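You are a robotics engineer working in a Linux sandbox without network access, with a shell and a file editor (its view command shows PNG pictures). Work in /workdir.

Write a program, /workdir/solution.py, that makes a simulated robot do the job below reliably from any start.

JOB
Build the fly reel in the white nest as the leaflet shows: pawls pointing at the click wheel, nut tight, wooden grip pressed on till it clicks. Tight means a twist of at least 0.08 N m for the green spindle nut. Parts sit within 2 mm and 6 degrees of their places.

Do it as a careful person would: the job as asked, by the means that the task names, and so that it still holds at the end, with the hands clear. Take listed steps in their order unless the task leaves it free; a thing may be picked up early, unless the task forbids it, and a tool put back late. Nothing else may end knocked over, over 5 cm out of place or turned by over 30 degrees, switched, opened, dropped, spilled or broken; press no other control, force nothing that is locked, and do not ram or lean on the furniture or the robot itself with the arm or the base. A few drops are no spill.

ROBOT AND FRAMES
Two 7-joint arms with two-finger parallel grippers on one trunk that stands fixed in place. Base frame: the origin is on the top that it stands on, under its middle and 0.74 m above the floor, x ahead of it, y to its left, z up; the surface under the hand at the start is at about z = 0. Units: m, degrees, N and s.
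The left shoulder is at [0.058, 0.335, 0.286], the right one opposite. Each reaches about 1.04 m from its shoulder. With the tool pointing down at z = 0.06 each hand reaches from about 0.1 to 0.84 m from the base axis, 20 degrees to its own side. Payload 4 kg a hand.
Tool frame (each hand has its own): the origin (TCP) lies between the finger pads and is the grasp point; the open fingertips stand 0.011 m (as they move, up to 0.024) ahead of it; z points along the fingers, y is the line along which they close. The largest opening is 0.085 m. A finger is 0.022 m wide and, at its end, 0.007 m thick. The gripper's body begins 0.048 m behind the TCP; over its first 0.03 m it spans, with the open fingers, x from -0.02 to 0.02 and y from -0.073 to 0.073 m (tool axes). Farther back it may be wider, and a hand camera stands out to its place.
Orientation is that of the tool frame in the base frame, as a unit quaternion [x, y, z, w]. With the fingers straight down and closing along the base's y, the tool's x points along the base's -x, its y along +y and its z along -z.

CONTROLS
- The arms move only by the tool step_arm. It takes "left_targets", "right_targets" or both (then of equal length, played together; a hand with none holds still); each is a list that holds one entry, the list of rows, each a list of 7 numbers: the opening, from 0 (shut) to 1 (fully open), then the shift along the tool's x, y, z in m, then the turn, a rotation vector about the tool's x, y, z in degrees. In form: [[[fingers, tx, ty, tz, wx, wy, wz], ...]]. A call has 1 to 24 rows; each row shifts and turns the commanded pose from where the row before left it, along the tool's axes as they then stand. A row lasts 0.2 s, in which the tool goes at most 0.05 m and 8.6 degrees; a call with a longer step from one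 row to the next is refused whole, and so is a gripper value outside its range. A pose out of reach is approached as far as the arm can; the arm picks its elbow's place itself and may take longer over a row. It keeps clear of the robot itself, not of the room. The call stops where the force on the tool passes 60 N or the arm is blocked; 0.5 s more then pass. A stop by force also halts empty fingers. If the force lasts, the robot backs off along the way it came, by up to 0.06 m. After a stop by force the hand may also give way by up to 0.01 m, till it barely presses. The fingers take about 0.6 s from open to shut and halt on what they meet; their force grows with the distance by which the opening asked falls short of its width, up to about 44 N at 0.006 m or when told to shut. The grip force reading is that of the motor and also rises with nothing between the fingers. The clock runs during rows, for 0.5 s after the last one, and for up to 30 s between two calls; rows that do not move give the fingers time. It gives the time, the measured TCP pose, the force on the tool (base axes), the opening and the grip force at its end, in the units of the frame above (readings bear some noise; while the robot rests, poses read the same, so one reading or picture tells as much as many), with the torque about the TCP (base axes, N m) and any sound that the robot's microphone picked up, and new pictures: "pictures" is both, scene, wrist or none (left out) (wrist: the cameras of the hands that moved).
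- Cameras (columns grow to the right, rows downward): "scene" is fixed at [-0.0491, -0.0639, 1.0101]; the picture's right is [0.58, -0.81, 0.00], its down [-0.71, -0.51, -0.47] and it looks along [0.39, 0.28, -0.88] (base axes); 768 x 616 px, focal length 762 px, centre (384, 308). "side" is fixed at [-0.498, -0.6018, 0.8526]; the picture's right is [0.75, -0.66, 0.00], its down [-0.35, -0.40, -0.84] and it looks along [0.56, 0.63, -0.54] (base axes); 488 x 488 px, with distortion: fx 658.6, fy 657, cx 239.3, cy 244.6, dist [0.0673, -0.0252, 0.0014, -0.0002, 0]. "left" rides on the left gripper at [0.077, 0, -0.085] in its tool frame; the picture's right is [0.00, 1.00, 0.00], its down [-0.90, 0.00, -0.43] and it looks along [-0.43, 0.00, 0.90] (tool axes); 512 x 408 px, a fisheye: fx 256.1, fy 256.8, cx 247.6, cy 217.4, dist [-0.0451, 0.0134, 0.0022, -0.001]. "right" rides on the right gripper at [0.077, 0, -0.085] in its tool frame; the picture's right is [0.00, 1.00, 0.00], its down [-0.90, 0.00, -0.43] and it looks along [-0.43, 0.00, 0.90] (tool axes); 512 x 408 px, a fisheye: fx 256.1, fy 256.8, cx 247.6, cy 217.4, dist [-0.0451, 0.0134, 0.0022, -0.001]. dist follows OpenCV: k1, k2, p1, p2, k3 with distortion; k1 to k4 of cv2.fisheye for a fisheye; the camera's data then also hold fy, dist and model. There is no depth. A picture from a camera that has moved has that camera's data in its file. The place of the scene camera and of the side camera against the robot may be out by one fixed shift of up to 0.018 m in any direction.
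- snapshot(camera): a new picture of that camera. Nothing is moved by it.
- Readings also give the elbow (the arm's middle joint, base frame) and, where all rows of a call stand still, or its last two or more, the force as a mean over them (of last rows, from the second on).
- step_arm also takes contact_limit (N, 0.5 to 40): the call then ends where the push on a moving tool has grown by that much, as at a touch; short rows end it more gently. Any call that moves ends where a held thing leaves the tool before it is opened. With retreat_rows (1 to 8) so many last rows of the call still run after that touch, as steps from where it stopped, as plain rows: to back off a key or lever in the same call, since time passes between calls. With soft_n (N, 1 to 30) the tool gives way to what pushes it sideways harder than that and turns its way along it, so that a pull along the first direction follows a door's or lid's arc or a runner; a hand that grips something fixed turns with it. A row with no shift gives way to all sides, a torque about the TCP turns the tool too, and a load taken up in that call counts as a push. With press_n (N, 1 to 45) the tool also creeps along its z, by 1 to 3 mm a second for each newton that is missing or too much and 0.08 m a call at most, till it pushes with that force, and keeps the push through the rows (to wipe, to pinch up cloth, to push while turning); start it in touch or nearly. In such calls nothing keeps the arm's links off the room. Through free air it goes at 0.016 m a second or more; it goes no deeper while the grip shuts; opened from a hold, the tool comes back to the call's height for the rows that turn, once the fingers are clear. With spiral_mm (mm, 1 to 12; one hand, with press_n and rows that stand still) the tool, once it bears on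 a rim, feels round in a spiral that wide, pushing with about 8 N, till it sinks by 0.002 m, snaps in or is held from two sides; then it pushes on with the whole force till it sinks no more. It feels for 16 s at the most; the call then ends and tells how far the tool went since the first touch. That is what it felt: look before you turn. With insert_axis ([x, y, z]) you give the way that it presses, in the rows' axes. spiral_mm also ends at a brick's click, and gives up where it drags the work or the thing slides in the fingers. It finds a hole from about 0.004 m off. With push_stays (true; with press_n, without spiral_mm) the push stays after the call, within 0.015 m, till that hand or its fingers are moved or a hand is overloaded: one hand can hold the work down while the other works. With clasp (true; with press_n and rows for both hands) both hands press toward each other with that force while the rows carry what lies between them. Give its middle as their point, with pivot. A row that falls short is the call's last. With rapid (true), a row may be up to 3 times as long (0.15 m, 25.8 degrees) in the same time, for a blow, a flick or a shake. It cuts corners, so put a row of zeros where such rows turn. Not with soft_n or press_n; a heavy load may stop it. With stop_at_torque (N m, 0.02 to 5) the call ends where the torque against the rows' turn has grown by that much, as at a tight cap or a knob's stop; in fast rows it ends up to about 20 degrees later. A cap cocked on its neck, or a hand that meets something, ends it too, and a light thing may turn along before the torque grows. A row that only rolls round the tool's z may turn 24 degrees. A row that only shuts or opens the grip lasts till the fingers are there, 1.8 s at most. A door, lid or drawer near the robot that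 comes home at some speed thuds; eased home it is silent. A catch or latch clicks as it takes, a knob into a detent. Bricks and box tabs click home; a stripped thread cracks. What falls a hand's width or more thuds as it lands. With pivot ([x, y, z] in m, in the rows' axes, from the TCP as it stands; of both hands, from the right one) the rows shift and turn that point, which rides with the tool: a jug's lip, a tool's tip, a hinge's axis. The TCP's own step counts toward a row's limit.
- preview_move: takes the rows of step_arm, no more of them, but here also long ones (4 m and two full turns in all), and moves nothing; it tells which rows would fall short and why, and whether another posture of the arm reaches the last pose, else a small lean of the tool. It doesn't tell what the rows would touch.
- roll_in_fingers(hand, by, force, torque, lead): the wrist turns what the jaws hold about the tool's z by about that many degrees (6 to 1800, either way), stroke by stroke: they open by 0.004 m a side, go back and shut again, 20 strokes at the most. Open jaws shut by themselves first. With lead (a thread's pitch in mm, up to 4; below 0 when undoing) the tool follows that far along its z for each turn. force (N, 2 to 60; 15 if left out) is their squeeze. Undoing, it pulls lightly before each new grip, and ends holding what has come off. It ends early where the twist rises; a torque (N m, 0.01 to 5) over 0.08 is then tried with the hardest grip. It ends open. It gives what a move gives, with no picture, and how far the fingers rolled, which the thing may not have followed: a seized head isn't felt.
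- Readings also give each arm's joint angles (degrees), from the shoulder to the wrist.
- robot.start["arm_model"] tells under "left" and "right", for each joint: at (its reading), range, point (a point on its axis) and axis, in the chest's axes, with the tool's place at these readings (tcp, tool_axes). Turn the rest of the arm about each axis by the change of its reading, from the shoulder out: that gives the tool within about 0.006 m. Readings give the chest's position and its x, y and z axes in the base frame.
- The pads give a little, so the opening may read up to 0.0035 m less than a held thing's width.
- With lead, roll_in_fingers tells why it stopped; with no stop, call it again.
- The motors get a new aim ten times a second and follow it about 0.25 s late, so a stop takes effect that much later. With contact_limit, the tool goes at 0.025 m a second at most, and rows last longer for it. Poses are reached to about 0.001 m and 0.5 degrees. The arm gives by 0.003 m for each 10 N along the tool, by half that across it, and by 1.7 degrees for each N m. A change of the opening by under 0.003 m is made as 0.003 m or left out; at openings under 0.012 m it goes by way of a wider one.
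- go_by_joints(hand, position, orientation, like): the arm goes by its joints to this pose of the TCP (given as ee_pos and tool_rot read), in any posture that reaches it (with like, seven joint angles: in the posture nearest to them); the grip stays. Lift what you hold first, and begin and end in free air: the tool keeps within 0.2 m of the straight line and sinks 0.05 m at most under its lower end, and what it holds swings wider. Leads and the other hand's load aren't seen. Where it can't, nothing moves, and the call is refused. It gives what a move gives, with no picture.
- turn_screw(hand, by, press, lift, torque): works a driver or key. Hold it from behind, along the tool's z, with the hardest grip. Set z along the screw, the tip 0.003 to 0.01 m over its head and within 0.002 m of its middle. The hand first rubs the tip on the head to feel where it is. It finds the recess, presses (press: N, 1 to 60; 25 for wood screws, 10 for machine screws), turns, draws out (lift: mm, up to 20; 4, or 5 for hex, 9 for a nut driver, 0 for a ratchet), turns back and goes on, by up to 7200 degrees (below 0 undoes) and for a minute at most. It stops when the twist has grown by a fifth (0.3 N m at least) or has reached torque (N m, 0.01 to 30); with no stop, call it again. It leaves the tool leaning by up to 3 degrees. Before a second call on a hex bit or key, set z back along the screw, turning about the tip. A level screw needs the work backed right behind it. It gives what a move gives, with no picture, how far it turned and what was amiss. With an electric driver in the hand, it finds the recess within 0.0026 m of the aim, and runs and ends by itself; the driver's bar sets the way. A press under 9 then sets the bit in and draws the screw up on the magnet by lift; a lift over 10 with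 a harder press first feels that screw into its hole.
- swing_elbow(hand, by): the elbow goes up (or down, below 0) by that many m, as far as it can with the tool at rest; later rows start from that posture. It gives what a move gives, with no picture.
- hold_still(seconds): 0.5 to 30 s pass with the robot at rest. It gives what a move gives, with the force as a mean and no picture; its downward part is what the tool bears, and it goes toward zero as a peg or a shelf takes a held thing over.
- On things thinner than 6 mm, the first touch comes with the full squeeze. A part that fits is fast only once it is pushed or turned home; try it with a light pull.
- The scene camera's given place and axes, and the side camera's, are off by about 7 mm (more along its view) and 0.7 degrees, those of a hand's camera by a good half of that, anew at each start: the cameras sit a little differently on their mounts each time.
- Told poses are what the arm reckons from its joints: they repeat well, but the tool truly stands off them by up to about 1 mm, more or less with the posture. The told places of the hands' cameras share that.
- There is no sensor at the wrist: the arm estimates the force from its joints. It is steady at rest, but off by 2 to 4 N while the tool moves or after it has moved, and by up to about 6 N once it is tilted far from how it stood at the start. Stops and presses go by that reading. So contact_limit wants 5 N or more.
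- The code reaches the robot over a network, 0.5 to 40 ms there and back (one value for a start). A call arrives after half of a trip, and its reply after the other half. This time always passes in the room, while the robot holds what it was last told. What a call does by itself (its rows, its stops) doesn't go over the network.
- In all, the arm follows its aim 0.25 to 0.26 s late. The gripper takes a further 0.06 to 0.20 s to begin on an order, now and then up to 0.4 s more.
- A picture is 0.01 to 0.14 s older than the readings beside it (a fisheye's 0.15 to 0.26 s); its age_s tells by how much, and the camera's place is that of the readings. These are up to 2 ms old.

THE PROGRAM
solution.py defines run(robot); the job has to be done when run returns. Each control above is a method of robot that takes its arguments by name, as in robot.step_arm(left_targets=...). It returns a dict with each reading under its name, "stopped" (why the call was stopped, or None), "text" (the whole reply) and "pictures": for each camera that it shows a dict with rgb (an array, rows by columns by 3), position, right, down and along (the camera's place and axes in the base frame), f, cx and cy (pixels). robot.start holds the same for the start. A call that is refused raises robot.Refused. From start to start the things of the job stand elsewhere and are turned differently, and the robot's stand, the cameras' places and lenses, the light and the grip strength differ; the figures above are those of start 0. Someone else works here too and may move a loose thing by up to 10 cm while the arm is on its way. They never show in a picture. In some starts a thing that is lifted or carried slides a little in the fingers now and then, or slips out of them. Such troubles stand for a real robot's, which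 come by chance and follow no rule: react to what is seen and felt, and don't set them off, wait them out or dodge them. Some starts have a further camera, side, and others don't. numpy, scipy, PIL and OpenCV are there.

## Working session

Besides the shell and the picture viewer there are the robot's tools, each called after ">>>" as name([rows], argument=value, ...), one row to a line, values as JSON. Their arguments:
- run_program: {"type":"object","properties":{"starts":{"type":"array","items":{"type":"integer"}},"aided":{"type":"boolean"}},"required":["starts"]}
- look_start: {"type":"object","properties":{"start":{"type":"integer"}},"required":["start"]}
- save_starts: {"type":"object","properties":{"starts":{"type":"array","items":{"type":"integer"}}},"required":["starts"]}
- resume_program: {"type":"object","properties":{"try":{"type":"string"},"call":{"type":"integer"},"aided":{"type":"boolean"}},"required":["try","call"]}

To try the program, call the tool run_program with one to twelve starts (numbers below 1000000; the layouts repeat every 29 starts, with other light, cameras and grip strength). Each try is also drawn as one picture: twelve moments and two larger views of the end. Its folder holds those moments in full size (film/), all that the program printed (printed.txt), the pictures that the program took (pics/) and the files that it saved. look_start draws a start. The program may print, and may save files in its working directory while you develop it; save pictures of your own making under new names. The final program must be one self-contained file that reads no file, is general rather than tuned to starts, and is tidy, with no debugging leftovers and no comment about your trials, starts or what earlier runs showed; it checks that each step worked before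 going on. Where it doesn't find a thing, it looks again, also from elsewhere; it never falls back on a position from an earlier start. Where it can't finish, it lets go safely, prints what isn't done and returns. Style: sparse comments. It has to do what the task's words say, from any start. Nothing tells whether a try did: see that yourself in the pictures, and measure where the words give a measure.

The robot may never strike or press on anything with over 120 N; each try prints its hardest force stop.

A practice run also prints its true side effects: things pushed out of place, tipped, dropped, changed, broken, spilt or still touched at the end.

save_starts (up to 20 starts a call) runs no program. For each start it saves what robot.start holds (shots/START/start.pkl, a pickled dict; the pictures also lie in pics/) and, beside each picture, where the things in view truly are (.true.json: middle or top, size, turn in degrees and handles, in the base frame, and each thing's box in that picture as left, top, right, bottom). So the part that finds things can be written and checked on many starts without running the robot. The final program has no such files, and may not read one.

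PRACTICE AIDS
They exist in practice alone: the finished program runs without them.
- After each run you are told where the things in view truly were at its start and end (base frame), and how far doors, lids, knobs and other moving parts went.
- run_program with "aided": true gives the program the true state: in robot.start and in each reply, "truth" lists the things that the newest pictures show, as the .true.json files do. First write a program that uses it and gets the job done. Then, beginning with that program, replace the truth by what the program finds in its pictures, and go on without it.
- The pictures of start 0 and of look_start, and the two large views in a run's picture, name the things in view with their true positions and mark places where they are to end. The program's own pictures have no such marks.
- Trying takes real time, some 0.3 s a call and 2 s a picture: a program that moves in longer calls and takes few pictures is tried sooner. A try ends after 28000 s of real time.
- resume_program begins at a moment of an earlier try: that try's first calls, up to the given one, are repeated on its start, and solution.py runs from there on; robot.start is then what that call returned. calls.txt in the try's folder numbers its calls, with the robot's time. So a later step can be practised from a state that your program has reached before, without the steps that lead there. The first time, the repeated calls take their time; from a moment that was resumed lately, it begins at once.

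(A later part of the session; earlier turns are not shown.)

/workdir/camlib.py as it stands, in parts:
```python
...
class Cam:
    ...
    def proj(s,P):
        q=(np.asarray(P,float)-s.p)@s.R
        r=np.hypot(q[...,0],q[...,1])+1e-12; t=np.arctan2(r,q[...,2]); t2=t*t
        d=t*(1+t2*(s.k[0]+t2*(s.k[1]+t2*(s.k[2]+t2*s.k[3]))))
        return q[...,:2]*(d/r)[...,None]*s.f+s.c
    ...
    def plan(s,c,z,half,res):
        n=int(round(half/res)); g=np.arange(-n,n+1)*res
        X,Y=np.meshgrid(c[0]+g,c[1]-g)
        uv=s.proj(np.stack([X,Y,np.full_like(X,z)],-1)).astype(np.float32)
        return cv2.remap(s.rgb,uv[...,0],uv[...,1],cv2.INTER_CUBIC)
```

>>> run_program(starts=[13])

```text
start 13: the program ran to its end; ended at 15 s after 171 calls; force stops 0; side effects: none; picture: runs/006_start13/film.png
truly, at the start (base frame, m): fly reel frame middle [0.349, 0.294, 0.031], turned -21.0 degrees; bronze click wheel middle [0.149, 0.047, 0.004], turned 8.0 degrees; red pawl middle [0.081, 0.047, 0.004], turned -45.0 degrees; pawl spring middle [0.251, -0.156, 0.004], turned 53.0 degrees; small spool bearing middle [0.126, 0.142, 0.004], turned -66.0 degrees; red pawl middle [0.222, -0.103, 0.004], turned -153.0 degrees; pawl spring middle [0.205, -0.003, 0.004], turned 167.0 degrees; small spool bearing middle [0.44, 0.169, 0.004], turned -78.0 degrees; brass bearing spacer middle [0.041, 0.216, 0.007], turned 31.0 degrees; fly reel spool middle [0.33, -0.047, 0.02], turned 163.0 degrees; green spindle nut middle [0.224, 0.231, 0.007], turned 139.0 degrees; wooden grip middle [0.169, 0.218, 0.007], turned -67.0 degrees; fly reel leaflet middle [0.572, 0.108, 0.133], turned -88.0 degrees; knurled rotor nut middle [0.348, -0.243, 0.007],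 turned -88.0 degrees; winged drag nut middle [0.399, -0.292, 0.01], turned -88.0 degrees; rusty bearing middle [0.278, -0.245, 0.006], turned -88.0 degrees
truly, at the end (base frame, m): fly reel frame middle [0.349, 0.294, 0.031], turned -21.0 degrees; bronze click wheel middle [0.149, 0.047, 0.004], turned 8.0 degrees; red pawl middle [0.081, 0.047, 0.004], turned -45.0 degrees; pawl spring middle [0.251, -0.156, 0.004], turned 53.0 degrees; small spool bearing middle [0.126, 0.142, 0.004], turned -66.0 degrees; red pawl middle [0.222, -0.103, 0.004], turned -153.0 degrees; pawl spring middle [0.205, -0.003, 0.004], turned 167.0 degrees; small spool bearing middle [0.44, 0.169, 0.004], turned -78.0 degrees; brass bearing spacer middle [0.041, 0.216, 0.007], turned 31.0 degrees; fly reel spool middle [0.33, -0.047, 0.02], turned 163.0 degrees; green spindle nut middle [0.224, 0.231, 0.007], turned 139.0 degrees; wooden grip middle [0.169, 0.218, 0.007], turned -67.0 degrees; rusty bearing middle [0.278, -0.245, 0.006], turned -88.0 degrees; knurled rotor nut middle [0.348, -0.243, 0.007], turned -88.0 degrees; fly reel leaflet middle [0.572, 0.108, 0.133], turned -88.0 degrees; blue bearing middle [0.209, -0.282, 0.006], turned -88.0 degrees
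move left [0.35 0.3  0.33] err [ 0.4 -0.4 -0.4] [ 0.06 -0.25  0.18] None 2.8 [0.1, -0.8, 0.8] 0.0853 0.1
move left [0.35 0.45 0.33] err [ 0.3 -0.5 -0.2] [-0.34  0.06 -0.04] None 5.5 [-0.2, -1.0, 0.5] 0.0853 0.1
move left [0.15 0.72 0.35] err [0.3 0.6 0.4] [-0.31  0.08  0.  ] None 8.0 [-0.8, -1.3, 1.3] 0.0853 0.1
[-111.1, 17.8, -47.2, 83.1, 13.0, 85.0, 4.1]
move right [0.3  0.   0.15] err [-0.8 -0.7 -0.1] [-0.09  0.07 -0.21] None 10.3 [-0.6, 1.8, 0.9] 0.0853 0.1
move right [0.3  0.   0.15] err [-0.6 -0.1  0.2] [ 0.09 -0.21  0.03] None 12.8 [0.2, 1.1, -2.1] 0.0853 0.0
[53.9, 24.2, -0.1, 107.6, 0.2, 48.0, -9.0]
move right [0.3  0.   0.15] err [-0.1 -0.2  0.3] [ 0.09 -0.21  0.03] None 14.7 [1.3, -0.3, -2.7] 0.0295 0.2
TARGET right 0.041 0.216
-30   -285-  -255-  -225-  -195+  -165+  -135p  -105p   -75+   -45+   -15+    15- 0.32
-15   -285-  -255-  -225-  -195-  -165+  -135+  -105+   -75+   -45+   -15+    15- 0.28
0   -285p  -255+  -225+  -195-  -165+  -135-  -105-   -75-   -45-   -15-    15+ 0.06
TARGET right 0.097 0.262
-30   -285-  -255-  -225-  -195-  -165-  -135-  -105+   -75+   -45+   -15+    15- 0.3
-15   -285-  -255-  -225-  -195-  -165-  -135-  -105-   -75-   -45-   -15-    15- 0.29
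0   -285-  -255-  -225-  -195-  -165-  -135-  -105-   -75-   -45-   -15-    15- 0.28
TARGET right 0.162 0.37
-30   -285-  -255-  -225-  -195-  -165-  -135-  -105-   -75-   -45+   -15+    15- 0.26
-15   -285-  -255-  -225-  -195-  -165-  -135-  -105-   -75-   -45+   -15+    15- 0.32
0   -285-  -255-  -225-  -195-  -165-  -135-  -105-   -75-   -45-   -15-    15- 0.29
TARGET right 0.067 0.046
-30   -285+  -255+  -225-  -195-  -165-  -135-  -105-   -75-   -45+   -15+    15+ 0.06
-15   -285+  -255-  -225-  -195-  -165-  -135-  -105-   -75-   -45-   -15+    15+ 0.06
0   -285+  -255-  -225-  -195-  -165+  -135+  -105-   -75-   -45-   -15-    15- 0.28
TARGET right 0.094 -0.01
-30   -285+  -255-  -225-  -195-  -165-  -135-  -105-   -75-   -45+   -15+    15+ 0.05
-15   -285+  -255-  -225-  -195-  -165-  -135-  -105-   -75+   -45+   -15+    15+ 0.05
0   -285-  -255+  -225+  -195+  -165+  -135+  -105-   -75+   -45+   -15-    15+ 0.05
```

```bash
cd /workdir; cat runs/006*/printed.txt; python3 -c "
import pickle,glob,collections,re
o=pickle.load(open(glob.glob('runs/006*/out.pkl')[0],'rb'))
c=collections.defaultdict(list)
for k,v in o.items(): c[re.sub(r'-?[0-9.]+','#',v)].append((k,v))
for k,v in c.items(): print(len(v),v[0])
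"
```

```text
move left [0.35 0.3  0.33] err [ 0.4 -0.4 -0.4] [ 0.06 -0.25  0.18] None 2.8 [0.1, -0.8, 0.8] 0.0853 0.1
move left [0.35 0.45 0.33] err [ 0.3 -0.5 -0.2] [-0.34  0.06 -0.04] None 5.5 [-0.2, -1.0, 0.5] 0.0853 0.1
move left [0.15 0.72 0.35] err [0.3 0.6 0.4] [-0.31  0.08  0.  ] None 8.0 [-0.8, -1.3, 1.3] 0.0853 0.1
[-111.1, 17.8, -47.2, 83.1, 13.0, 85.0, 4.1]
move right [0.3  0.   0.15] err [-0.8 -0.7 -0.1] [-0.09  0.07 -0.21] None 10.3 [-0.6, 1.8, 0.9] 0.0853 0.1
move right [0.3  0.   0.15] err [-0.6 -0.1  0.2] [ 0.09 -0.21  0.03] None 12.8 [0.2, 1.1, -2.1] 0.0853 0.0
[53.9, 24.2, -0.1, 107.6, 0.2, 48.0, -9.0]
move right [0.3  0.   0.15] err [-0.1 -0.2  0.3] [ 0.09 -0.21  0.03] None 14.7 [1.3, -0.3, -2.7] 0.0295 0.2
TARGET right 0.041 0.216
-30   -285-  -255-  -225-  -195+  -165+  -135p  -105p   -75+   -45+   -15+    15- 0.32
-15   -285-  -255-  -225-  -195-  -165+  -135+  -105+   -75+   -45+   -15+    15- 0.28
0   -285p  -255+  -225+  -195-  -165+  -135-  -105-   -75-   -45-   -15-    15+ 0.06
TARGET right 0.097 0.262
-30   -285-  -255-  -225-  -195-  -165-  -135-  -105+   -75+   -45+   -15+    15- 0.3
-15   -285-  -255-  -225-  -195-  -165-  -135-  -105-   -75-   -45-   -15-    15- 0.29
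0   -285-  -255-  -225-  -195-  -165-  -135-  -105-   -75-   -45-   -15-    15- 0.28
TARGET right 0.162 0.37
-30   -285-  -255-  -225-  -195-  -165-  -135-  -105-   -75-   -45+   -15+    15- 0.26
-15   -285-  -255-  -225-  -195-  -165-  -135-  -105-   -75-   -45+   -15+    15- 0.32
0   -285-  -255-  -225-  -195-  -165-  -135-  -105-   -75-   -45-   -15-    15- 0.29
TARGET right 0.067 0.046
-30   -285+  -255+  -225-  -195-  -165-  -135-  -105-   -75-   -45+   -15+    15+ 0.06
-15   -285+  -255-  -225-  -195-  -165-  -135-  -105-   -75-   -45-   -15+    15+ 0.06
0   -285+  -255-  -225-  -195-  -165+  -135+  -105-   -75-   -45-   -15-    15- 0.28
TARGET right 0.094 -0.01
-30   -285+  -255-  -225-  -195-  -165-  -135-  -105-   -75-   -45+   -15+    15+ 0.05
-15   -285+  -255-  -225-  -195-  -165-  -135-  -105-   -75+   -45+   -15+    15+ 0.05
0   -285-  -255+  -225+  -195+  -165+  -135+  -105-   -75+   -45+   -15-    15+ 0.05
19 (('right', 0.041, 0.216, -30, -285), 'right hand would fall short: row 1, 2 (row 1: the arm would meet the other arm; short by 0.126 m and 51.0 degrees; no clear posture reaches the last pose from here)')
24 (('right', 0.041, 0.216, -30, -255), 'right hand would fall short: row 1, 2 (row 1: the arm would meet the other arm; short by 0.128 m and 40.0 degrees; no clear posture reaches the last pose from here; it does with the tool turned by [29.0, 8.0, 0.0] degrees about the base axes)')
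51 (('right', 0.041, 0.216, -30, -195), 'every row is in reach')
2 (('right', 0.041, 0.216, -30, -135), "right hand would fall short: row 1, 2 (row 1: the arm would meet the robot's body; short by 0.079 m and 7.0 degrees; another posture of the arm reaches the last pose)")
1 (('right', 0.041, 0.216, -30, -105), "right hand would fall short: row 2 (row 2: the arm would meet the robot's body; short by 0.08 m and 0.0 degrees; another posture of the arm reaches the last pose)")
17 (('right', 0.041, 0.216, -30, 15), "right hand would fall short: row 2 (row 2: the arm would meet the robot's body; short by 0.099 m and 1.0 degrees; no clear posture reaches the last pose from here; it does with the tool turned by [6.0, 13.0, -5.0] degrees about the base axes)")
19 (('right', 0.041, 0.216, -15, -225), "right hand would fall short: row 1, 2 (row 1: the arm would meet the robot's body; short by 0.063 m and 15.0 degrees; no clear posture reaches the last pose from here; it does with the tool turned by [10.0, -10.0, 4.0] degrees about the base axes)")
13 (('right', 0.097, 0.262, -30, -195), "right hand would fall short: row 1, 2 (row 1: the arm would meet the robot's body; short by 0.096 m and 16.0 degrees; no clear posture reaches the last pose from here)")
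9 (('right', 0.097, 0.262, -30, 15), "right hand would fall short: row 2 (row 2: the arm would meet the robot's body; short by 0.036 m and 0.0 degrees; no clear posture reaches the last pose from here)")
6 (('right', 0.162, 0.37, -30, -285), 'right hand would fall short: row 1, 2 (row 1: joint 6 at its end (1 is at the shoulder); short by 0.171 m and 57.0 degrees; no clear posture reaches the last pose from here)')
4 (('right', 0.162, 0.37, -30, 15), 'right hand would fall short: row 1, 2 (row 1: joint 4 at its end (1 is at the shoulder); short by 0.067 m and 25.0 degrees; no clear posture reaches the last pose from here; it does with the tool turned by [25.0, 7.0, -15.0] degrees about the base axes)')
```

```bash
cd /workdir; cat > t.py <<'E'
from camlib import *
L=pickle.load(open('runs/005_start13/log.pkl','rb'))
corr=np.r_[np.array([-1.479,-1.243,7.713])/1000,np.radians([0.184,0.579,-0.343])]
E=[e for e in L if e['tag'] not in ('fine','nest','touch')]
def grid(im,res,lab):
    im=im[...,::-1].copy(); n=im.shape[0]//2; st=0.005/res
    for k in range(-8,9):
        c=int(round(n+k*st))
        for j in range(-8,9): cv2.circle(im,(c,int(round(n+j*st))),1,(0,255,255),-1)
    cv2.putText(im,lab,(5,20),0,0.7,(255,255,255),2); return im
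ims=[]
for i,c,z,half in ((0,(0.149,0.047),0.007,0.015),(8,(0.126,0.142),0.008,0.015),(10,(0.222,-0.103),0.008,0.015),(14,(0.224,0.231),0.013,0.015),(16,(0.169,0.218),0.007,0.015),(4,(0.205,-0.003),0.008,0.03),(22,(0.33,-0.047),0.04,0.015),(22,(0.33,-0.047),0.027,0.06)):
    ims.append(grid(Cam(E[i]['pic'],corr).plan(c,z,half,half/250),half/250,E[i]['tag']))
a=np.vstack([np.hstack(ims[:4]),np.hstack(ims[4:])])
ims=[]
for i,P in ((1,(0.149,0.047,0.004)),(9,(0.126,0.142,0.004)),(11,(0.222,-0.103,0.004)),(15,(0.224,0.231,0.007)),(17,(0.169,0.218,0.007)),(5,(0.205,-0.003,0.004)),(23,(0.33,-0.047,0.03)),(25,(0.33,-0.047,0.03))):
    c=Cam(E[i]['pic'],corr); u,v=c.proj(P).astype(int); h=35 if i not in(5,23,25) else (50 if i==5 else 100)
    ims.append(cv2.resize(c.rgb[v-h:v+h,u-h:u+h,::-1],(501,501),interpolation=cv2.INTER_CUBIC))
cv2.imwrite('v/a.png',np.vstack([a,np.hstack(ims[:4]),np.hstack(ims[4:])]))
E
python3 t.py
```

```text
(no output)
```

View /workdir/v/a.png

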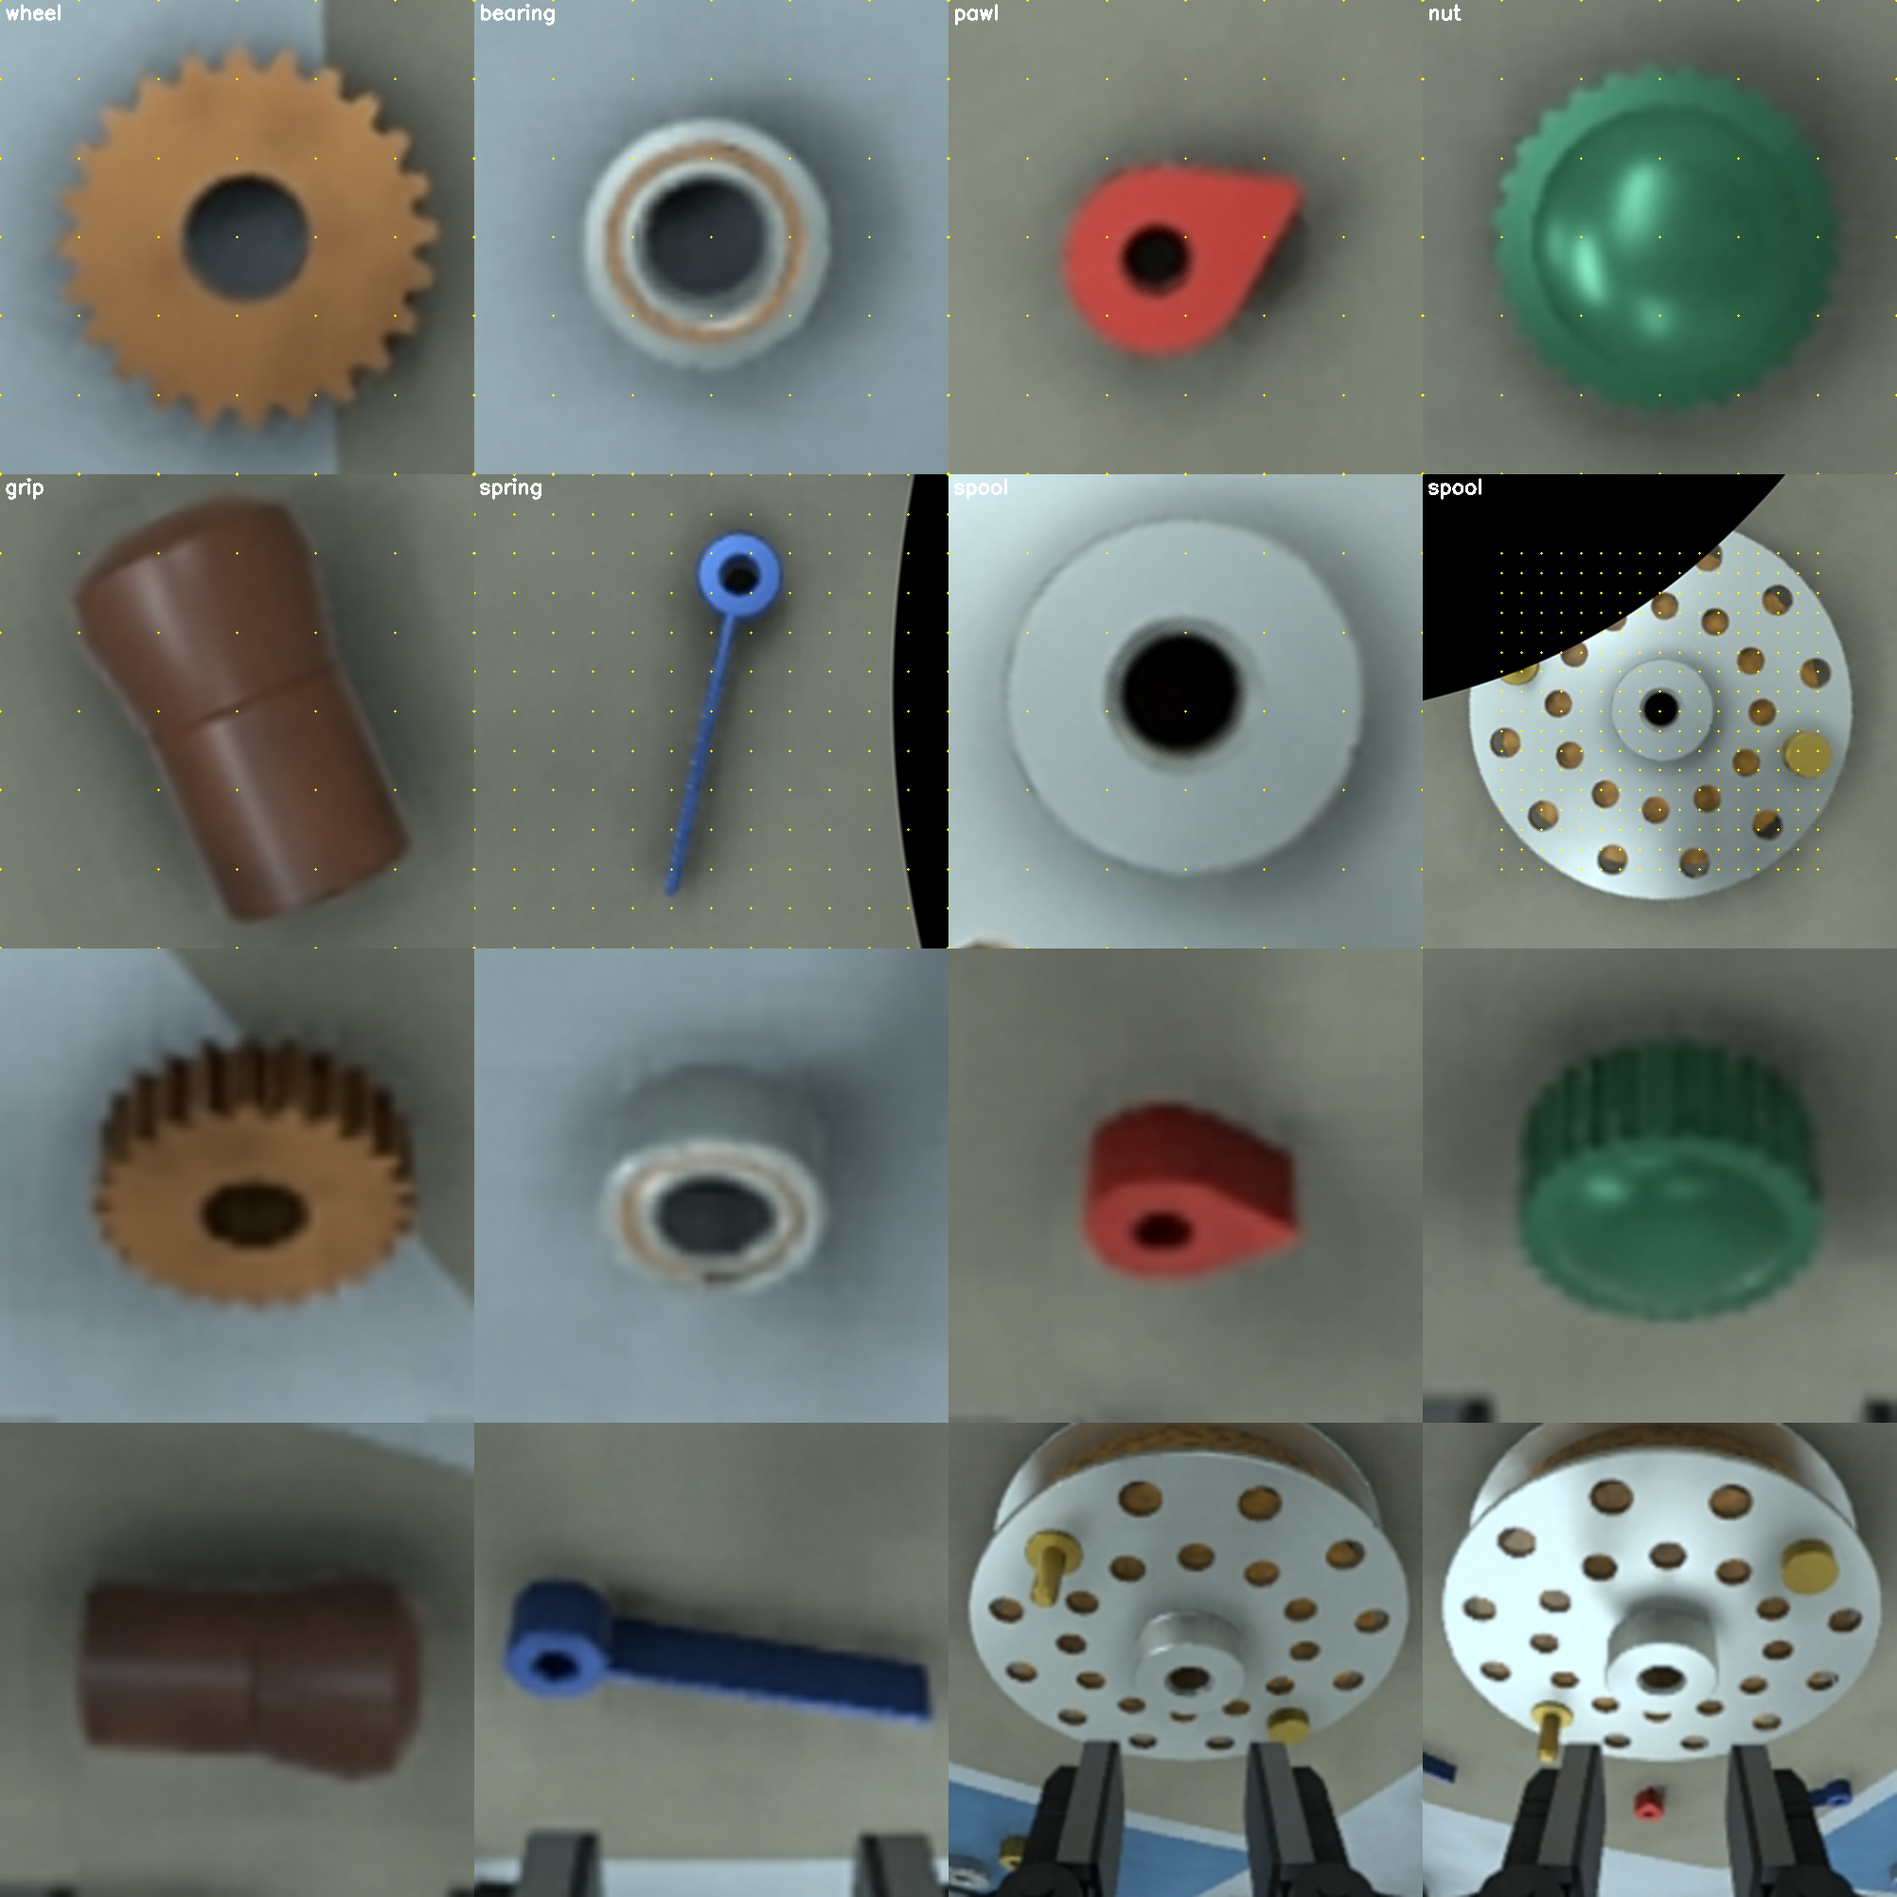

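```bash
cd /workdir; cat >> camlib.py <<'E'
def planr(cam,c,yaw,z,half,res,off=(0,0)):
    n=int(round(half/res)); g=np.arange(-n,n+1)*res
    X,Y=np.meshgrid(g+off[0],-g+off[1]); a=np.radians(yaw)
    P=np.stack([c[0]+X*np.cos(a)-Y*np.sin(a),c[1]+X*np.sin(a)+Y*np.cos(a),np.full_like(X,z)],-1)
    uv=cam.proj(P).astype(np.float32)
    return cv2.remap(cam.rgb,uv[...,0],uv[...,1],cv2.INTER_CUBIC)
def elev(cam,c,half,res,zc):
    d=np.array(c)-cam.p[:2]; d/=np.linalg.norm(d); t=np.array([d[1],-d[0]])
    n=int(round(half/res)); g=np.arange(-n,n+1)*res
    X,Z=np.meshgrid(g,zc-g)
    uv=cam.proj(np.stack([c[0]+X*t[0],c[1]+X*t[1],Z],-1)).astype(np.float32)
    return cv2.remap(cam.rgb,uv[...,0],uv[...,1],cv2.INTER_CUBIC)
def grid(im,res,lab,step=0.005):
    im=im[...,::-1].astype(np.uint8).copy(); n=im.shape[0]//2; st=step/res; m=int(n/st)
    for k in range(-m,m+1):
        for j in range(-m,m+1): cv2.circle(im,(int(round(n+k*st)),int(round(n+j*st))),1+(k==0 and j==0),(0,0,255),-1)
    cv2.putText(im,lab,(5,20),0,0.7,(255,0,255),2); return im
def tile(ims,k):
    ims=list(ims); ims+=[ims[0]*0]*(-len(ims)%k)
    return np.vstack([np.hstack(ims[i:i+k]) for i in range(0,len(ims),k)])
E
cat > t.py <<'E'
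from camlib import *
L=pickle.load(open('runs/004_start13/log.pkl','rb'))
corrL=np.r_[np.array([0.445,-0.842,1.51])/1000,np.radians([-0.109,-0.068,-0.227])]
N=[Cam(e['pic'],corrL) for e in L if e['tag']=='nest' and e['side']=='left']
c=(0.300986,0.101133); yaw=1.52-90
ims=[]
for off in ((0,0.056),(0.0515,-0.012),(0,-0.055)):
  for z in (0.006,0.014,0.016,0.018):
    ims.append(grid(np.mean([planr(n,c,yaw,z,0.015,0.00008,off) for n in N[:6]],0),0.00008,str((off,z))))
F=[Cam(e['pic'],corrL) for e in L if e['tag']=='frame']
cc=(0.348,0.2725)
for i in (10,12,15): ims.append(grid(elev(F[i],cc,0.015,0.00008,0.052),0.00008,'spindle z52'))
ims.append(grid(elev(F[15],cc,0.015,0.00008,0.01),0.00008,'spindle z10'))
cv2.imwrite('v/a.png',tile(ims,4))
E
python3 t.py
```

```text
(no output)
```

View /workdir/v/a.png

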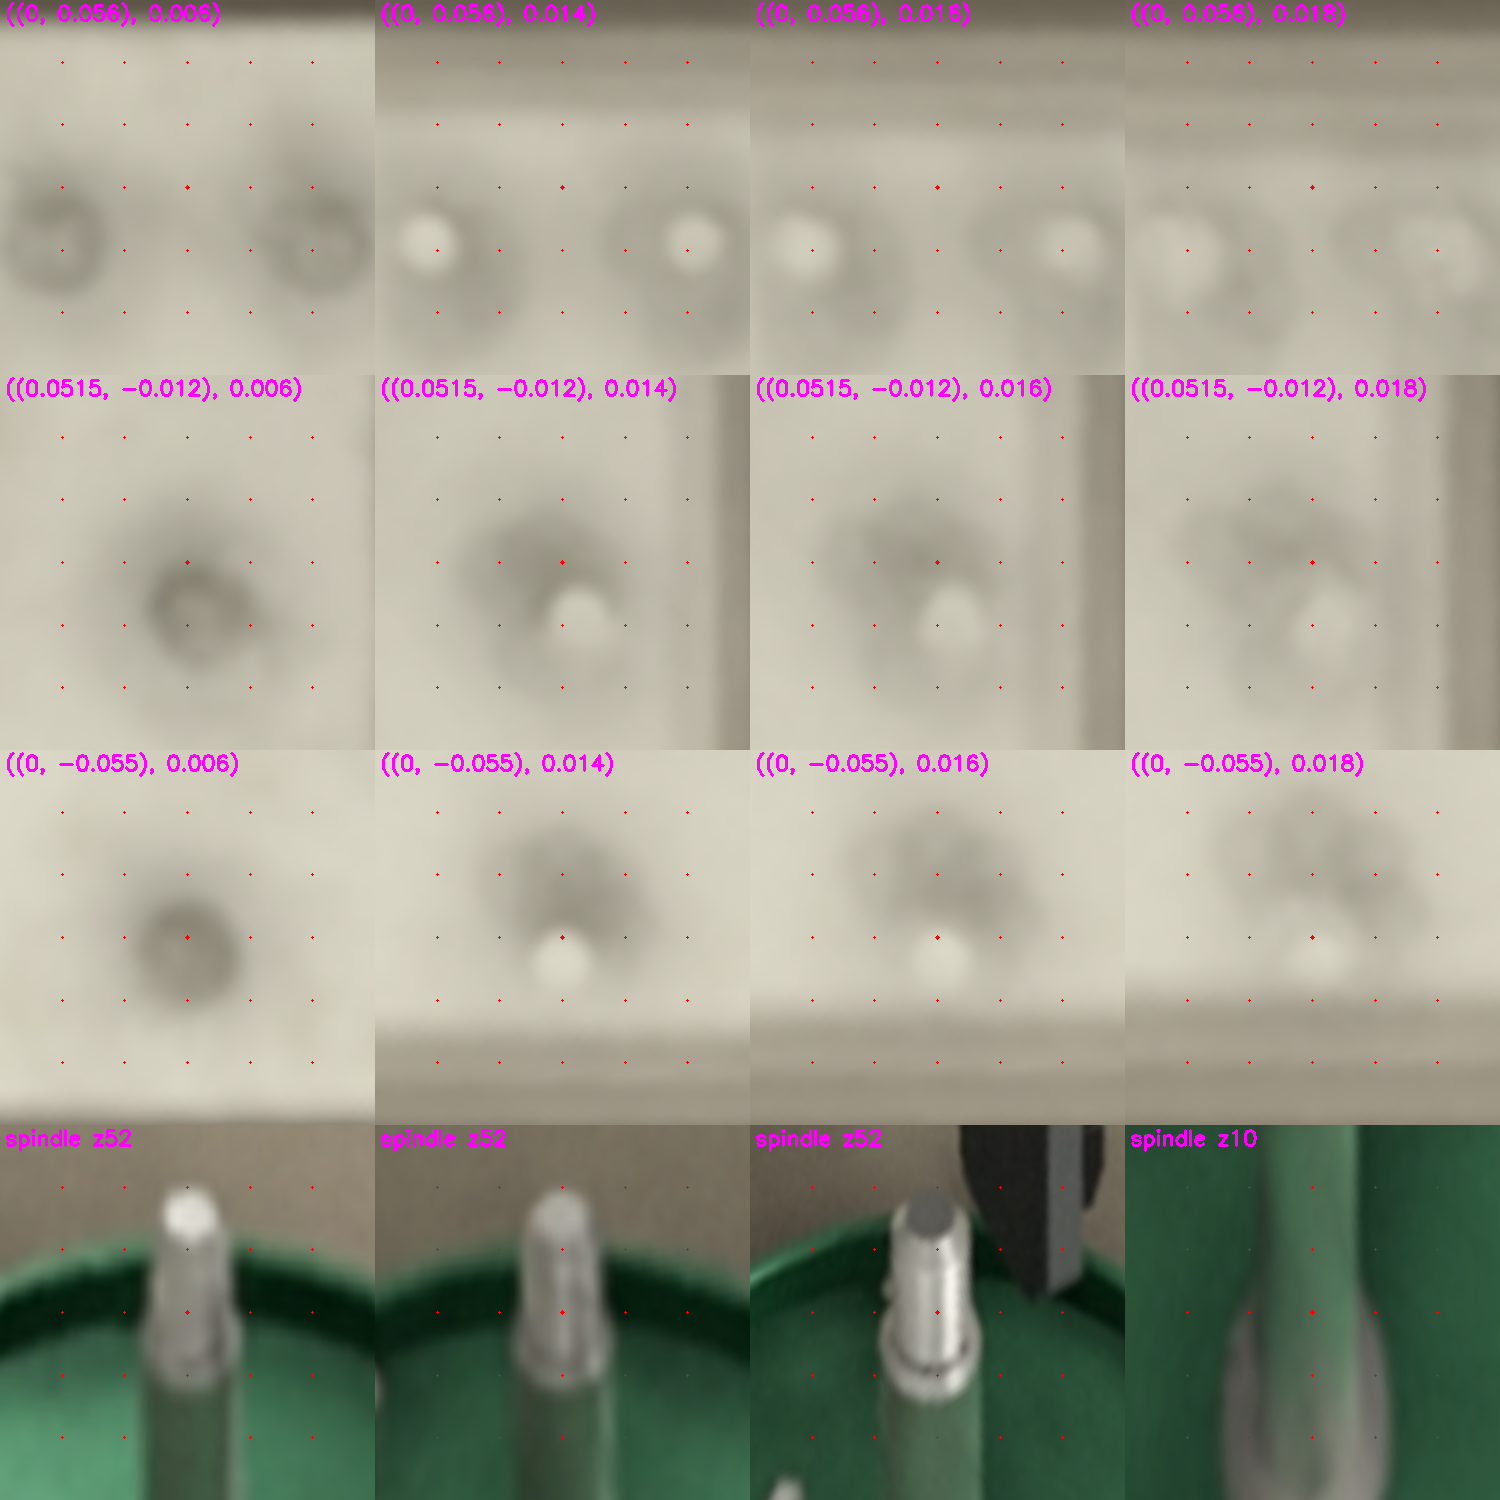

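```bash
cd /workdir; mkdir -p src; cat > src/a_core.py <<'E'
"""Builds the fly reel in the white nest, in the leaflet's order."""
import itertools
import math
from dataclasses import dataclass

import cv2
import numpy as np
from scipy.optimize import least_squares, minimize
from scipy.spatial.transform import Rotation

MM = 0.001
UP = np.array([0.0, 0.0, 1.0])

# Nest axes: x towards the frame's foot, y to the left. Sizes in m.
SCREWS = np.array([[60, 58, 6.4], [60, -58, 6.4], [-60, -58, 6.4], [-60, 58, 6.4]]) * MM
PEGS = np.array([[51.6, 10.6], [51.6, -10.6], [-16.6, 52.8], [-16.6, -52.8], [-57, 0]]) * MM
PLATE_TOP = 5 * MM
SEAT = np.array([-2.4 * MM, 0, PLATE_TOP])
TRAVEL_Z = 0.105


class Trouble(Exception):
    """A step that cannot be finished."""


def wrap(deg):
    return (deg + 180.0) % 360.0 - 180.0


def heading(v):
    return math.degrees(math.atan2(v[1], v[0]))


def toward(deg):
    return np.array([math.cos(math.radians(deg)), math.sin(math.radians(deg)), 0.0])


def rot_z(deg):
    c, s, _ = toward(deg)
    return np.array([[c, -s, 0], [s, c, 0], [0, 0, 1.0]])


def rot_y(deg):
    c, s, _ = toward(deg)
    return np.array([[c, 0, s], [0, 1.0, 0], [-s, 0, c]])


def flat(v):
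    return float(np.hypot(v[0], v[1]))


def at_height(p, z):
    return np.array([p[0], p[1], z])


@dataclass
class Pose:
    p: np.ndarray
    R: np.ndarray

    def __matmul__(self, other):
        if isinstance(other, Pose):
            return Pose(self.p + self.R @ other.p, self.R @ other.R)
        return np.asarray(other, float) @ self.R.T + self.p

    def inv(self):
        return Pose(-self.R.T @ self.p, self.R.T)

    def shifted(self, d):
        return Pose(self.p + d, self.R)

    @property
    def yaw(self):
        return heading(self.R[:, 0])


def placed(p, yaw=0.0):
    return Pose(np.array(p, float), rot_z(yaw))


def hand_pose(p, az, lean=0.0):
    """Fingers down, the camera on the side az; a lean above 0 lowers the camera."""
    return Pose(np.array(p, float), rot_z(az) @ rot_y(lean) @ np.diag([1.0, -1.0, -1.0]))


def hand_angles(pose):
    az = heading(pose.R[:, 1]) + 90.0
    return az, math.degrees(math.atan2(-pose.R[2, 0], -pose.R[2, 2]))


def nudged(pose, six):
    return pose @ Pose(np.asarray(six[:3]), Rotation.from_rotvec(six[3:]).as_matrix())


def tip_reach(width):
    """How far the fingertips stand ahead of the TCP."""
    return float(np.interp(width, [0, 0.017, 0.03, 0.051, 0.085], [0.0242, 0.0242, 0.0235, 0.0209, 0.0113]))


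class View:
    """A picture of a hand's fisheye camera."""

    def __init__(self, picture, fix, gains):
        axes = np.array([picture['right'], picture['down'], picture['along']], float).T
        self.told = Pose(np.array(picture['position'], float), Rotation.from_matrix(axes).as_matrix())
        self.pose = nudged(self.told, fix)
        self.rgb = picture['rgb'].astype(np.float32) * np.float32(gains)
        self.f = np.array([picture['f'], picture.get('fy', picture['f'])])
        self.c = np.array([picture['cx'], picture['cy']])
        self.k = np.r_[np.asarray(picture['dist'], float)[3::-1], 1.0]

    def project(self, points, pose=None):
        pose = pose or self.pose
        q = (np.asarray(points, float) - pose.p) @ pose.R
        r = np.hypot(q[..., 0], q[..., 1]) + 1e-12
        t = np.arctan2(r, q[..., 2])
        return q[..., :2] * (t * np.polyval(self.k, t * t) / r)[..., None] * self.f + self.c

    def sees(self, points, edge=6):
        uv = self.project(points)
        h, w = self.rgb.shape[:2]
        inside = (uv[..., 0] > edge) & (uv[..., 0] < w - edge) & (uv[..., 1] > edge) & (uv[..., 1] < h - edge)
        return inside & (np.linalg.norm((uv - self.c) / self.f, axis=-1) < 0.97)

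    def sample(self, points, image=None):
        uv = self.project(points).astype(np.float32)
        image = self.rgb if image is None else image
        grid = uv.reshape(-1, uv.shape[-2], 2)
        out = cv2.remap(image, grid[..., 0], grid[..., 1], cv2.INTER_LINEAR, borderMode=cv2.BORDER_REPLICATE)
        return out.reshape(uv.shape[:-1] + image.shape[2:])


def plan_grid(centre, half, step):
    g = np.arange(-round(half / step), round(half / step) + 1) * step
    x, y = np.meshgrid(g, g)
    return np.stack([x, y, np.zeros_like(x)], -1) + centre


def disc(radius):
    return cv2.getStructuringElement(cv2.MORPH_ELLIPSE, (2 * radius + 1, 2 * radius + 1))


class Arm:
    def __init__(self, robot, side):
        self.robot, self.side = robot, side
        self.sign = 1.0 if side == 'left' else -1.0
        self.shoulder = np.array(robot.start['chest position']) + robot.start['arm_model'][side]['point'][1]
        self.fix = np.zeros(6)
        self.gains = np.ones(3)
        self.mounts = []
        self.opening = 0.085
        self.parked = False
        self.read(robot.start)
        self.aim = self.pose

    def read(self, reply):
        self.reply = reply
        self.pose = Pose(np.array(reply[self.side + '_ee_pos']),
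                         Rotation.from_quat(reply[self.side + '_tool_rot']).as_matrix())
        self.width = reply[self.side + '_grip_width']
        self.force = np.array(reply[self.side + '_wrist_force'])
        self.wrist_joint = reply[self.side + '_joint angles'][6]

    def reaches(self, pose):
        return 0.243 < np.linalg.norm(pose @ [0, 0, -0.31] - self.shoulder) < 0.722

    def twist(self, pose):
        """The camera's side against the arm's direction; the wrist cannot go round through 180."""
        return wrap(hand_angles(pose)[0] - heading(pose.p - self.shoulder))

    def rows(self, poses, step=0.045, turn=8.0, start=None):
        rows, last = [], start or self.aim
        for goal in poses:
            (az0, lean0), (az1, lean1) = hand_angles(last), hand_angles(goal)
            swing = wrap(az1 - az0)
            n = max(1, math.ceil(max(np.linalg.norm(goal.p - last.p) / step, math.hypot(swing, lean1 - lean0) / turn)))
            first = last
            for k in np.arange(1, n + 1) / n:
                pose = goal if k == 1 else hand_pose(first.p + k * (goal.p - first.p), az0 + k * swing,
                                                     lean0 + k * (lean1 - lean0))
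                d = last.inv() @ pose
                rows.append([min(1.0, self.opening / 0.085), *d.p, *Rotation.from_matrix(d.R).as_rotvec(degrees=True)])
                last = pose
        return [[float(v) for v in row] for row in rows]

    def can_follow(self, poses):
        rows = self.rows(poses, step=0.15, turn=45.0)
        if len(rows) > 24:
            rows = self.rows(poses, step=0.5, turn=90.0)
        return 'short' not in self.robot.preview_move(**{self.side + '_targets': [rows]})['text']

    def move(self, *poses, step=0.045, rest=0, look=False, **options):
        """Goes through the poses; tells whether the hand got there."""
        rows = self.rows(poses, step) + [[min(1.0, self.opening / 0.085)] + [0.0] * 6] * max(rest, 2 * look)
        goal = poses[-1] if poses else self.aim
        self.parked = False
        for i in range(0, len(rows), 24):
            if look and i + 24 >= len(rows):
                options['pictures'] = 'wrist'
            self.read(self.robot.step_arm(**{self.side + '_targets': [rows[i:i + 24]]}, **options))
            if self.reply['stopped']:
                break
        miss = goal.inv() @ self.pose
        there = not self.reply['stopped'] and np.linalg.norm(miss.p) < 0.006 and np.trace(miss.R) > 2.997
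        self.aim = goal if there else self.pose
        return there

    def view(self):
        picture = (self.reply.get('pictures') or {}).get(self.side)
        if picture is None or self.reply['stopped']:
            self.move(rest=1)
            picture = self.robot.snapshot(camera=self.side)['pictures'][self.side]
        view = View(picture, self.fix, self.gains)
        mount = view.told.inv() @ self.pose
        self.mounts.append(np.r_[mount.p, Rotation.from_matrix(mount.R).as_rotvec()])
        view.hand = nudged(view.told, np.median(self.mounts, axis=0))
        view.width = self.width
        return view

    def look(self, *poses):
        self.move(*poses, look=True)
        return self.view()

    def jaws(self, opening, look=False):
        self.opening = opening
        self.move(rest=6, look=look)

    def turning(self, start, goal, fresh):
        """Poses that turn the hand on the spot to the goal's orientation, the way the wrist can go."""
        now = self.twist(start)
        if fresh:
            guess = -self.sign * self.wrist_joint / 0.8
            now = guess + wrap(now - guess)
        (az0, lean0), (az1, lean1) = hand_angles(start), hand_angles(goal)
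        drift = wrap(heading(goal.p - self.shoulder) - heading(start.p - self.shoulder))
        swing = self.twist(goal) + drift - now
        if abs(now + wrap(swing) - drift) < 190:
            swing = min(swing, wrap(swing), key=abs)
        n = max(1, math.ceil(abs(swing) / 90))
        return [hand_pose(start.p, az0 + swing * k / n, lean0 + (lean1 - lean0) * k / n) for k in range(1, n + 1)]


def screw_spots(view, points):
    """Where the picture shows the nest's dark screw heads near these points."""
    grey = view.rgb.mean(2)
    dark = (grey < 0.55 * cv2.morphologyEx(grey, cv2.MORPH_CLOSE, disc(11))).astype(np.uint8)
    _, labels, stats, centres = cv2.connectedComponentsWithStats(dark)
    rows, columns = np.indices(grey.shape)
    found = {}
    for j, point in enumerate(points):
        scale = view.f[0] / np.linalg.norm(point - view.pose.p)
        if not view.sees(point, 12):
            continue
        off = np.linalg.norm(centres - view.project(point), axis=1)
        area = stats[:, 4] / (math.pi * (0.004 * scale) ** 2)
        off[(area < 0.3) | (area > 1.7)] = 1e9
        if off.min() > 0.02 * scale:
            continue
        core = (labels == off.argmin()).astype(np.uint8)
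        patch = cv2.dilate(core, disc(2))
        around = grey[cv2.dilate(patch, disc(1)) > patch]
        if around.min() > 0.65 * np.median(around):
            light, low = 0.9 * np.median(around), 1.2 * np.percentile(grey[core > 0], 30)
            weight = np.clip((light - grey) / (light - low), 0, 1) * patch
            found[j] = np.array([(weight * columns).sum(), (weight * rows).sum()]) / weight.sum()
    return found


def find_nest(view):
    grid = plan_grid(at_height(view.pose.p, SCREWS[0, 2]), 0.42, 0.0015)
    grey = view.sample(grid).mean(2) * view.sees(grid)
    light = cv2.morphologyEx(grey, cv2.MORPH_CLOSE, disc(6))
    dark = (grey < 0.62 * light) & (light > 0.7 * np.percentile(grey, 95))
    _, _, stats, centres = cv2.connectedComponentsWithStats(dark.astype(np.uint8))
    spots = [grid[0, 0] + np.r_[c * 0.0015, 0] for c, s in zip(centres, stats) if 8 < s[4] < 70 and max(s[2:4]) < 14]
    if len(spots) < 3:
        return None
    spots = np.array(spots)
    inner = plan_grid(UP * PLATE_TOP, 0.045, 0.005)
    best = (0, None)
    for a, b in itertools.permutations(spots, 2):
        if abs(flat(a - b) - 0.118) > 0.009:
            continue
        yaw = heading(a - b) - 90
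        nest = placed(at_height((a + b) / 2 - 0.06 * toward(yaw), 0), yaw)
        hits = (np.linalg.norm((nest @ SCREWS)[:, None] - spots, axis=2).min(1) < 0.008).sum()
        face = view.sample(nest @ inner).mean(2)
        if hits < 3 or np.percentile(face, 20) < 0.8 * np.median(face):
            continue
        score = hits + np.median(face) / 100
        if score > best[0]:
            best = (score, nest)
    return best[1]


def peg_shade(views, nest):
    """How much darker the plate is where this pose of the nest has its pegs."""
    feet = np.c_[PEGS, np.full(len(PEGS), PLATE_TOP + 2 * MM)][:, None] + plan_grid(0, 0.002, 0.001).reshape(-1, 3)
    shade = []
    for view in views:
        grey = view.rgb.mean(2)
        ratio = grey / (cv2.morphologyEx(grey, cv2.MORPH_CLOSE, disc(14)) + 1)
        shade.append(1 - view.sample(nest @ feet, ratio).mean(1))
    return np.median(shade, axis=0).mean()


def fit_mount(views, nest):
    """The camera's true seat on the hand and the nest's pose, from the screws in several pictures."""
    def misses(x, seen):
        screws = placed(at_height(x[6:8], 0), x[8]) @ SCREWS
        out = [v.project(screws[j], nudged(v.told, x[:6])) - uv for v, spots in seen for j, uv in spots.items()]
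        return np.r_[np.ravel(out), x[:3] * 40, x[3:6] * 20]

    x = np.r_[np.zeros(6), nest.p[:2], nest.yaw]
    for _ in range(2):
        for view in views:
            view.pose = nudged(view.told, x[:6])
        seen = [(v, screw_spots(v, placed(at_height(x[6:8], 0), x[8]) @ SCREWS)) for v in views]
        if sum(len(spots) >= 3 for _, spots in seen) < 3:
            return None
        fit = least_squares(misses, x, args=(seen,), loss='soft_l1', f_scale=0.5, x_scale=[MM] * 8 + [0.1])
        x = fit.x
    return x[:6], placed(at_height(x[6:8], 0), x[8]), float(np.percentile(np.abs(fit.fun), 80))
E
cat > src/c_cell.py <<'E'

class Cell:
    """Both arms and what is known of the table."""

    def __init__(self, robot):
        self.robot = robot
        self.arms = [Arm(robot, 'right'), Arm(robot, 'left')]
        self.posts = [arm.shoulder for arm in self.arms] + [np.array([0.015, 0, 0])]
        self.nest = None

    def open_spot(self, arm, p):
        """The nearest place where the hand can turn right round."""
        spots = plan_grid(at_height(p, 0), 0.3, 0.01).reshape(-1, 3)
        reach = np.linalg.norm((spots - arm.shoulder)[:, :2], axis=1)
        good = (reach > 0.27) & (reach < 0.68) & (spots[:, 0] > 0.15)
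        for post in self.posts:
            good &= np.linalg.norm((spots - post)[:, :2], axis=1) > 0.2
        if self.nest and p[2] < 0.3:
            good &= (self.nest.inv() @ spots)[:, 0] < 0.1
        cost = np.linalg.norm((spots - p)[:, :2], axis=1) + ~good
        return at_height(spots[cost.argmin()], p[2])

    def route(self, arm, goal, height=TRAVEL_Z, start=None):
        """Up, out into the open, round, and over to the goal."""
        fresh = start is None
        start = start or arm.aim
        top = max(height, goal.p[2])
        way = [Pose(at_height(start.p, max(top, start.p[2])), start.R)]
        spot = at_height(self.open_spot(arm, way[0].p), way[0].p[2])
        way.append(Pose(spot, start.R))
        turns = arm.turning(way[-1], goal, fresh)
        if len(turns) == 1 and np.trace(start.R.T @ goal.R) > 2.9 and flat(goal.p - start.p) < 0.1:
            way.pop()
        else:
            way += turns
            entry = self.open_spot(arm, at_height(goal.p, top))
            middle = self.open_spot(arm, (spot + entry) / 2)
            way += [Pose(p, goal.R) for p in (middle, entry)]
        way += [Pose(at_height(goal.p, top), goal.R), goal]
        return [b for a, b in zip([start] + way, way)
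                if b is goal or np.linalg.norm(a.p - b.p) > 0.002 or np.trace(a.R.T @ b.R) < 2.9999]

    def park(self, arm):
        if not arm.parked:
            outward = 62 * arm.sign
            goal = hand_pose(at_height(arm.shoulder + 0.38 * toward(outward), 0.36), outward + 90 * arm.sign)
            for _ in range(2):
                if arm.move(*self.route(arm, goal)):
                    break
            arm.parked = True

    def use(self, arm):
        for other in self.arms:
            if other is not arm:
                self.park(other)
        if arm.parked:
            spot = np.array([0.33, 0.2 * arm.sign, 0.33])
            arm.move(*self.route(arm, hand_pose(spot, heading(spot - arm.shoulder) + 90 * arm.sign)))

    def look_from(self, arm, goal, height=TRAVEL_Z):
        if not arm.reaches(goal):
            return None
        way = self.route(arm, goal, height)
        return arm.look(*way) if arm.can_follow(way) else None

    def seek_nest(self):
        for arm, y in itertools.product(self.arms, (0.12, -0.05, 0.25)):
            self.use(arm)
            view = self.look_from(arm, hand_pose([0.33, y, 0.3], 180))
            self.nest = view and find_nest(view)
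            if self.nest:
                return
        raise Trouble('the white nest was not found')

    def calibrate(self, arm):
        self.use(arm)
        spot = self.open_spot(arm, at_height(self.nest.p, 0.1))
        ahead = heading(spot - arm.shoulder)
        views = []
        for extra in (0.0, 0.05):
            for twist, z, lean in ((140, 0.1, 0), (70, 0.16, 0), (0, 0.1, 0), (-70, 0.1, -20), (-140, 0.1, 0)):
                view = self.look_from(arm, hand_pose(at_height(spot, z + extra), ahead - arm.sign * twist, lean), z)
                views += [view] if view else []
            fits = [fit_mount(views, placed(self.nest.p, self.nest.yaw + k)) for k in (0, 90)]
            fits = [fit for fit in fits if fit]
            if fits and min(fit[2] for fit in fits) < 0.7:
                break
        else:
            raise Trouble(f'the {arm.side} camera could not be set on the nest')
        arm.fix, nest, _ = min(fits, key=lambda fit: fit[2])
        for view in views:
            view.pose = nudged(view.told, arm.fix)
        arm.nest = max((placed(nest.p, wrap(nest.yaw + k)) for k in (0, 180)), key=lambda n: peg_shade(views, n))
        face = arm.nest @ plan_grid(UP * PLATE_TOP, 0.04, 0.004)
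        white = np.median([np.median(view.sample(face), axis=(0, 1)) for view in views], axis=0)
        arm.gains = np.array([200.0, 200.0, 190.0]) / white
        self.nest = arm.nest
        print(arm.side, 'fix', arm.fix[:3] * 1000, np.degrees(arm.fix[3:]), 'nest', arm.nest.p, arm.nest.yaw, [f[2] for f in fits], len(views), white, [peg_shade(views, placed(nest.p, nest.yaw + k)) for k in (0, 180)])

    def overviews(self, arm):
        self.use(arm)
        for v, u in ((-0.2, 0.07), (-0.2, -0.1), (0.0, -0.1), (0.0, 0.07), (0.2, 0.07), (0.2, -0.1)):
            p = self.nest @ [u, v, 0.22]
            p[0] = max(p[0], 0.25)
            if (p[1] > 0.24) == (arm.side == 'left'):
                if arm.side == 'left':
                    p[0] = max(p[0], 0.3)
                view = self.look_from(arm, hand_pose(p, 180, 0 if u > 0 else -20), 0.22)
                print('overview', arm.side, p, view is not None)
                if view:
                    yield view
E
cat > src/dev_survey.py <<'E'

import pickle
np.set_printoptions(precision=4, suppress=True, linewidth=200)
def run(robot):
    cell = Cell(robot)
    cell.seek_nest()
    print(cell.nest.p, cell.nest.yaw)
    out = []
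    for arm in cell.arms:
        cell.calibrate(arm)
        for v in cell.overviews(arm):
            d = dict(v.__dict__); d['rgb'] = np.round(v.rgb / arm.gains).astype(np.uint8); d['gains'] = arm.gains
            for k in ('told', 'pose', 'hand'): d[k] = (d[k].p, d[k].R)
            out.append(d)
    pickle.dump(dict(views=out, nest=(cell.nest.p, cell.nest.yaw)), open('survey.pkl', 'wb'))
E
cat src/a_core.py src/c_cell.py src/dev_survey.py > solution.py
```

```text
(no output)
```

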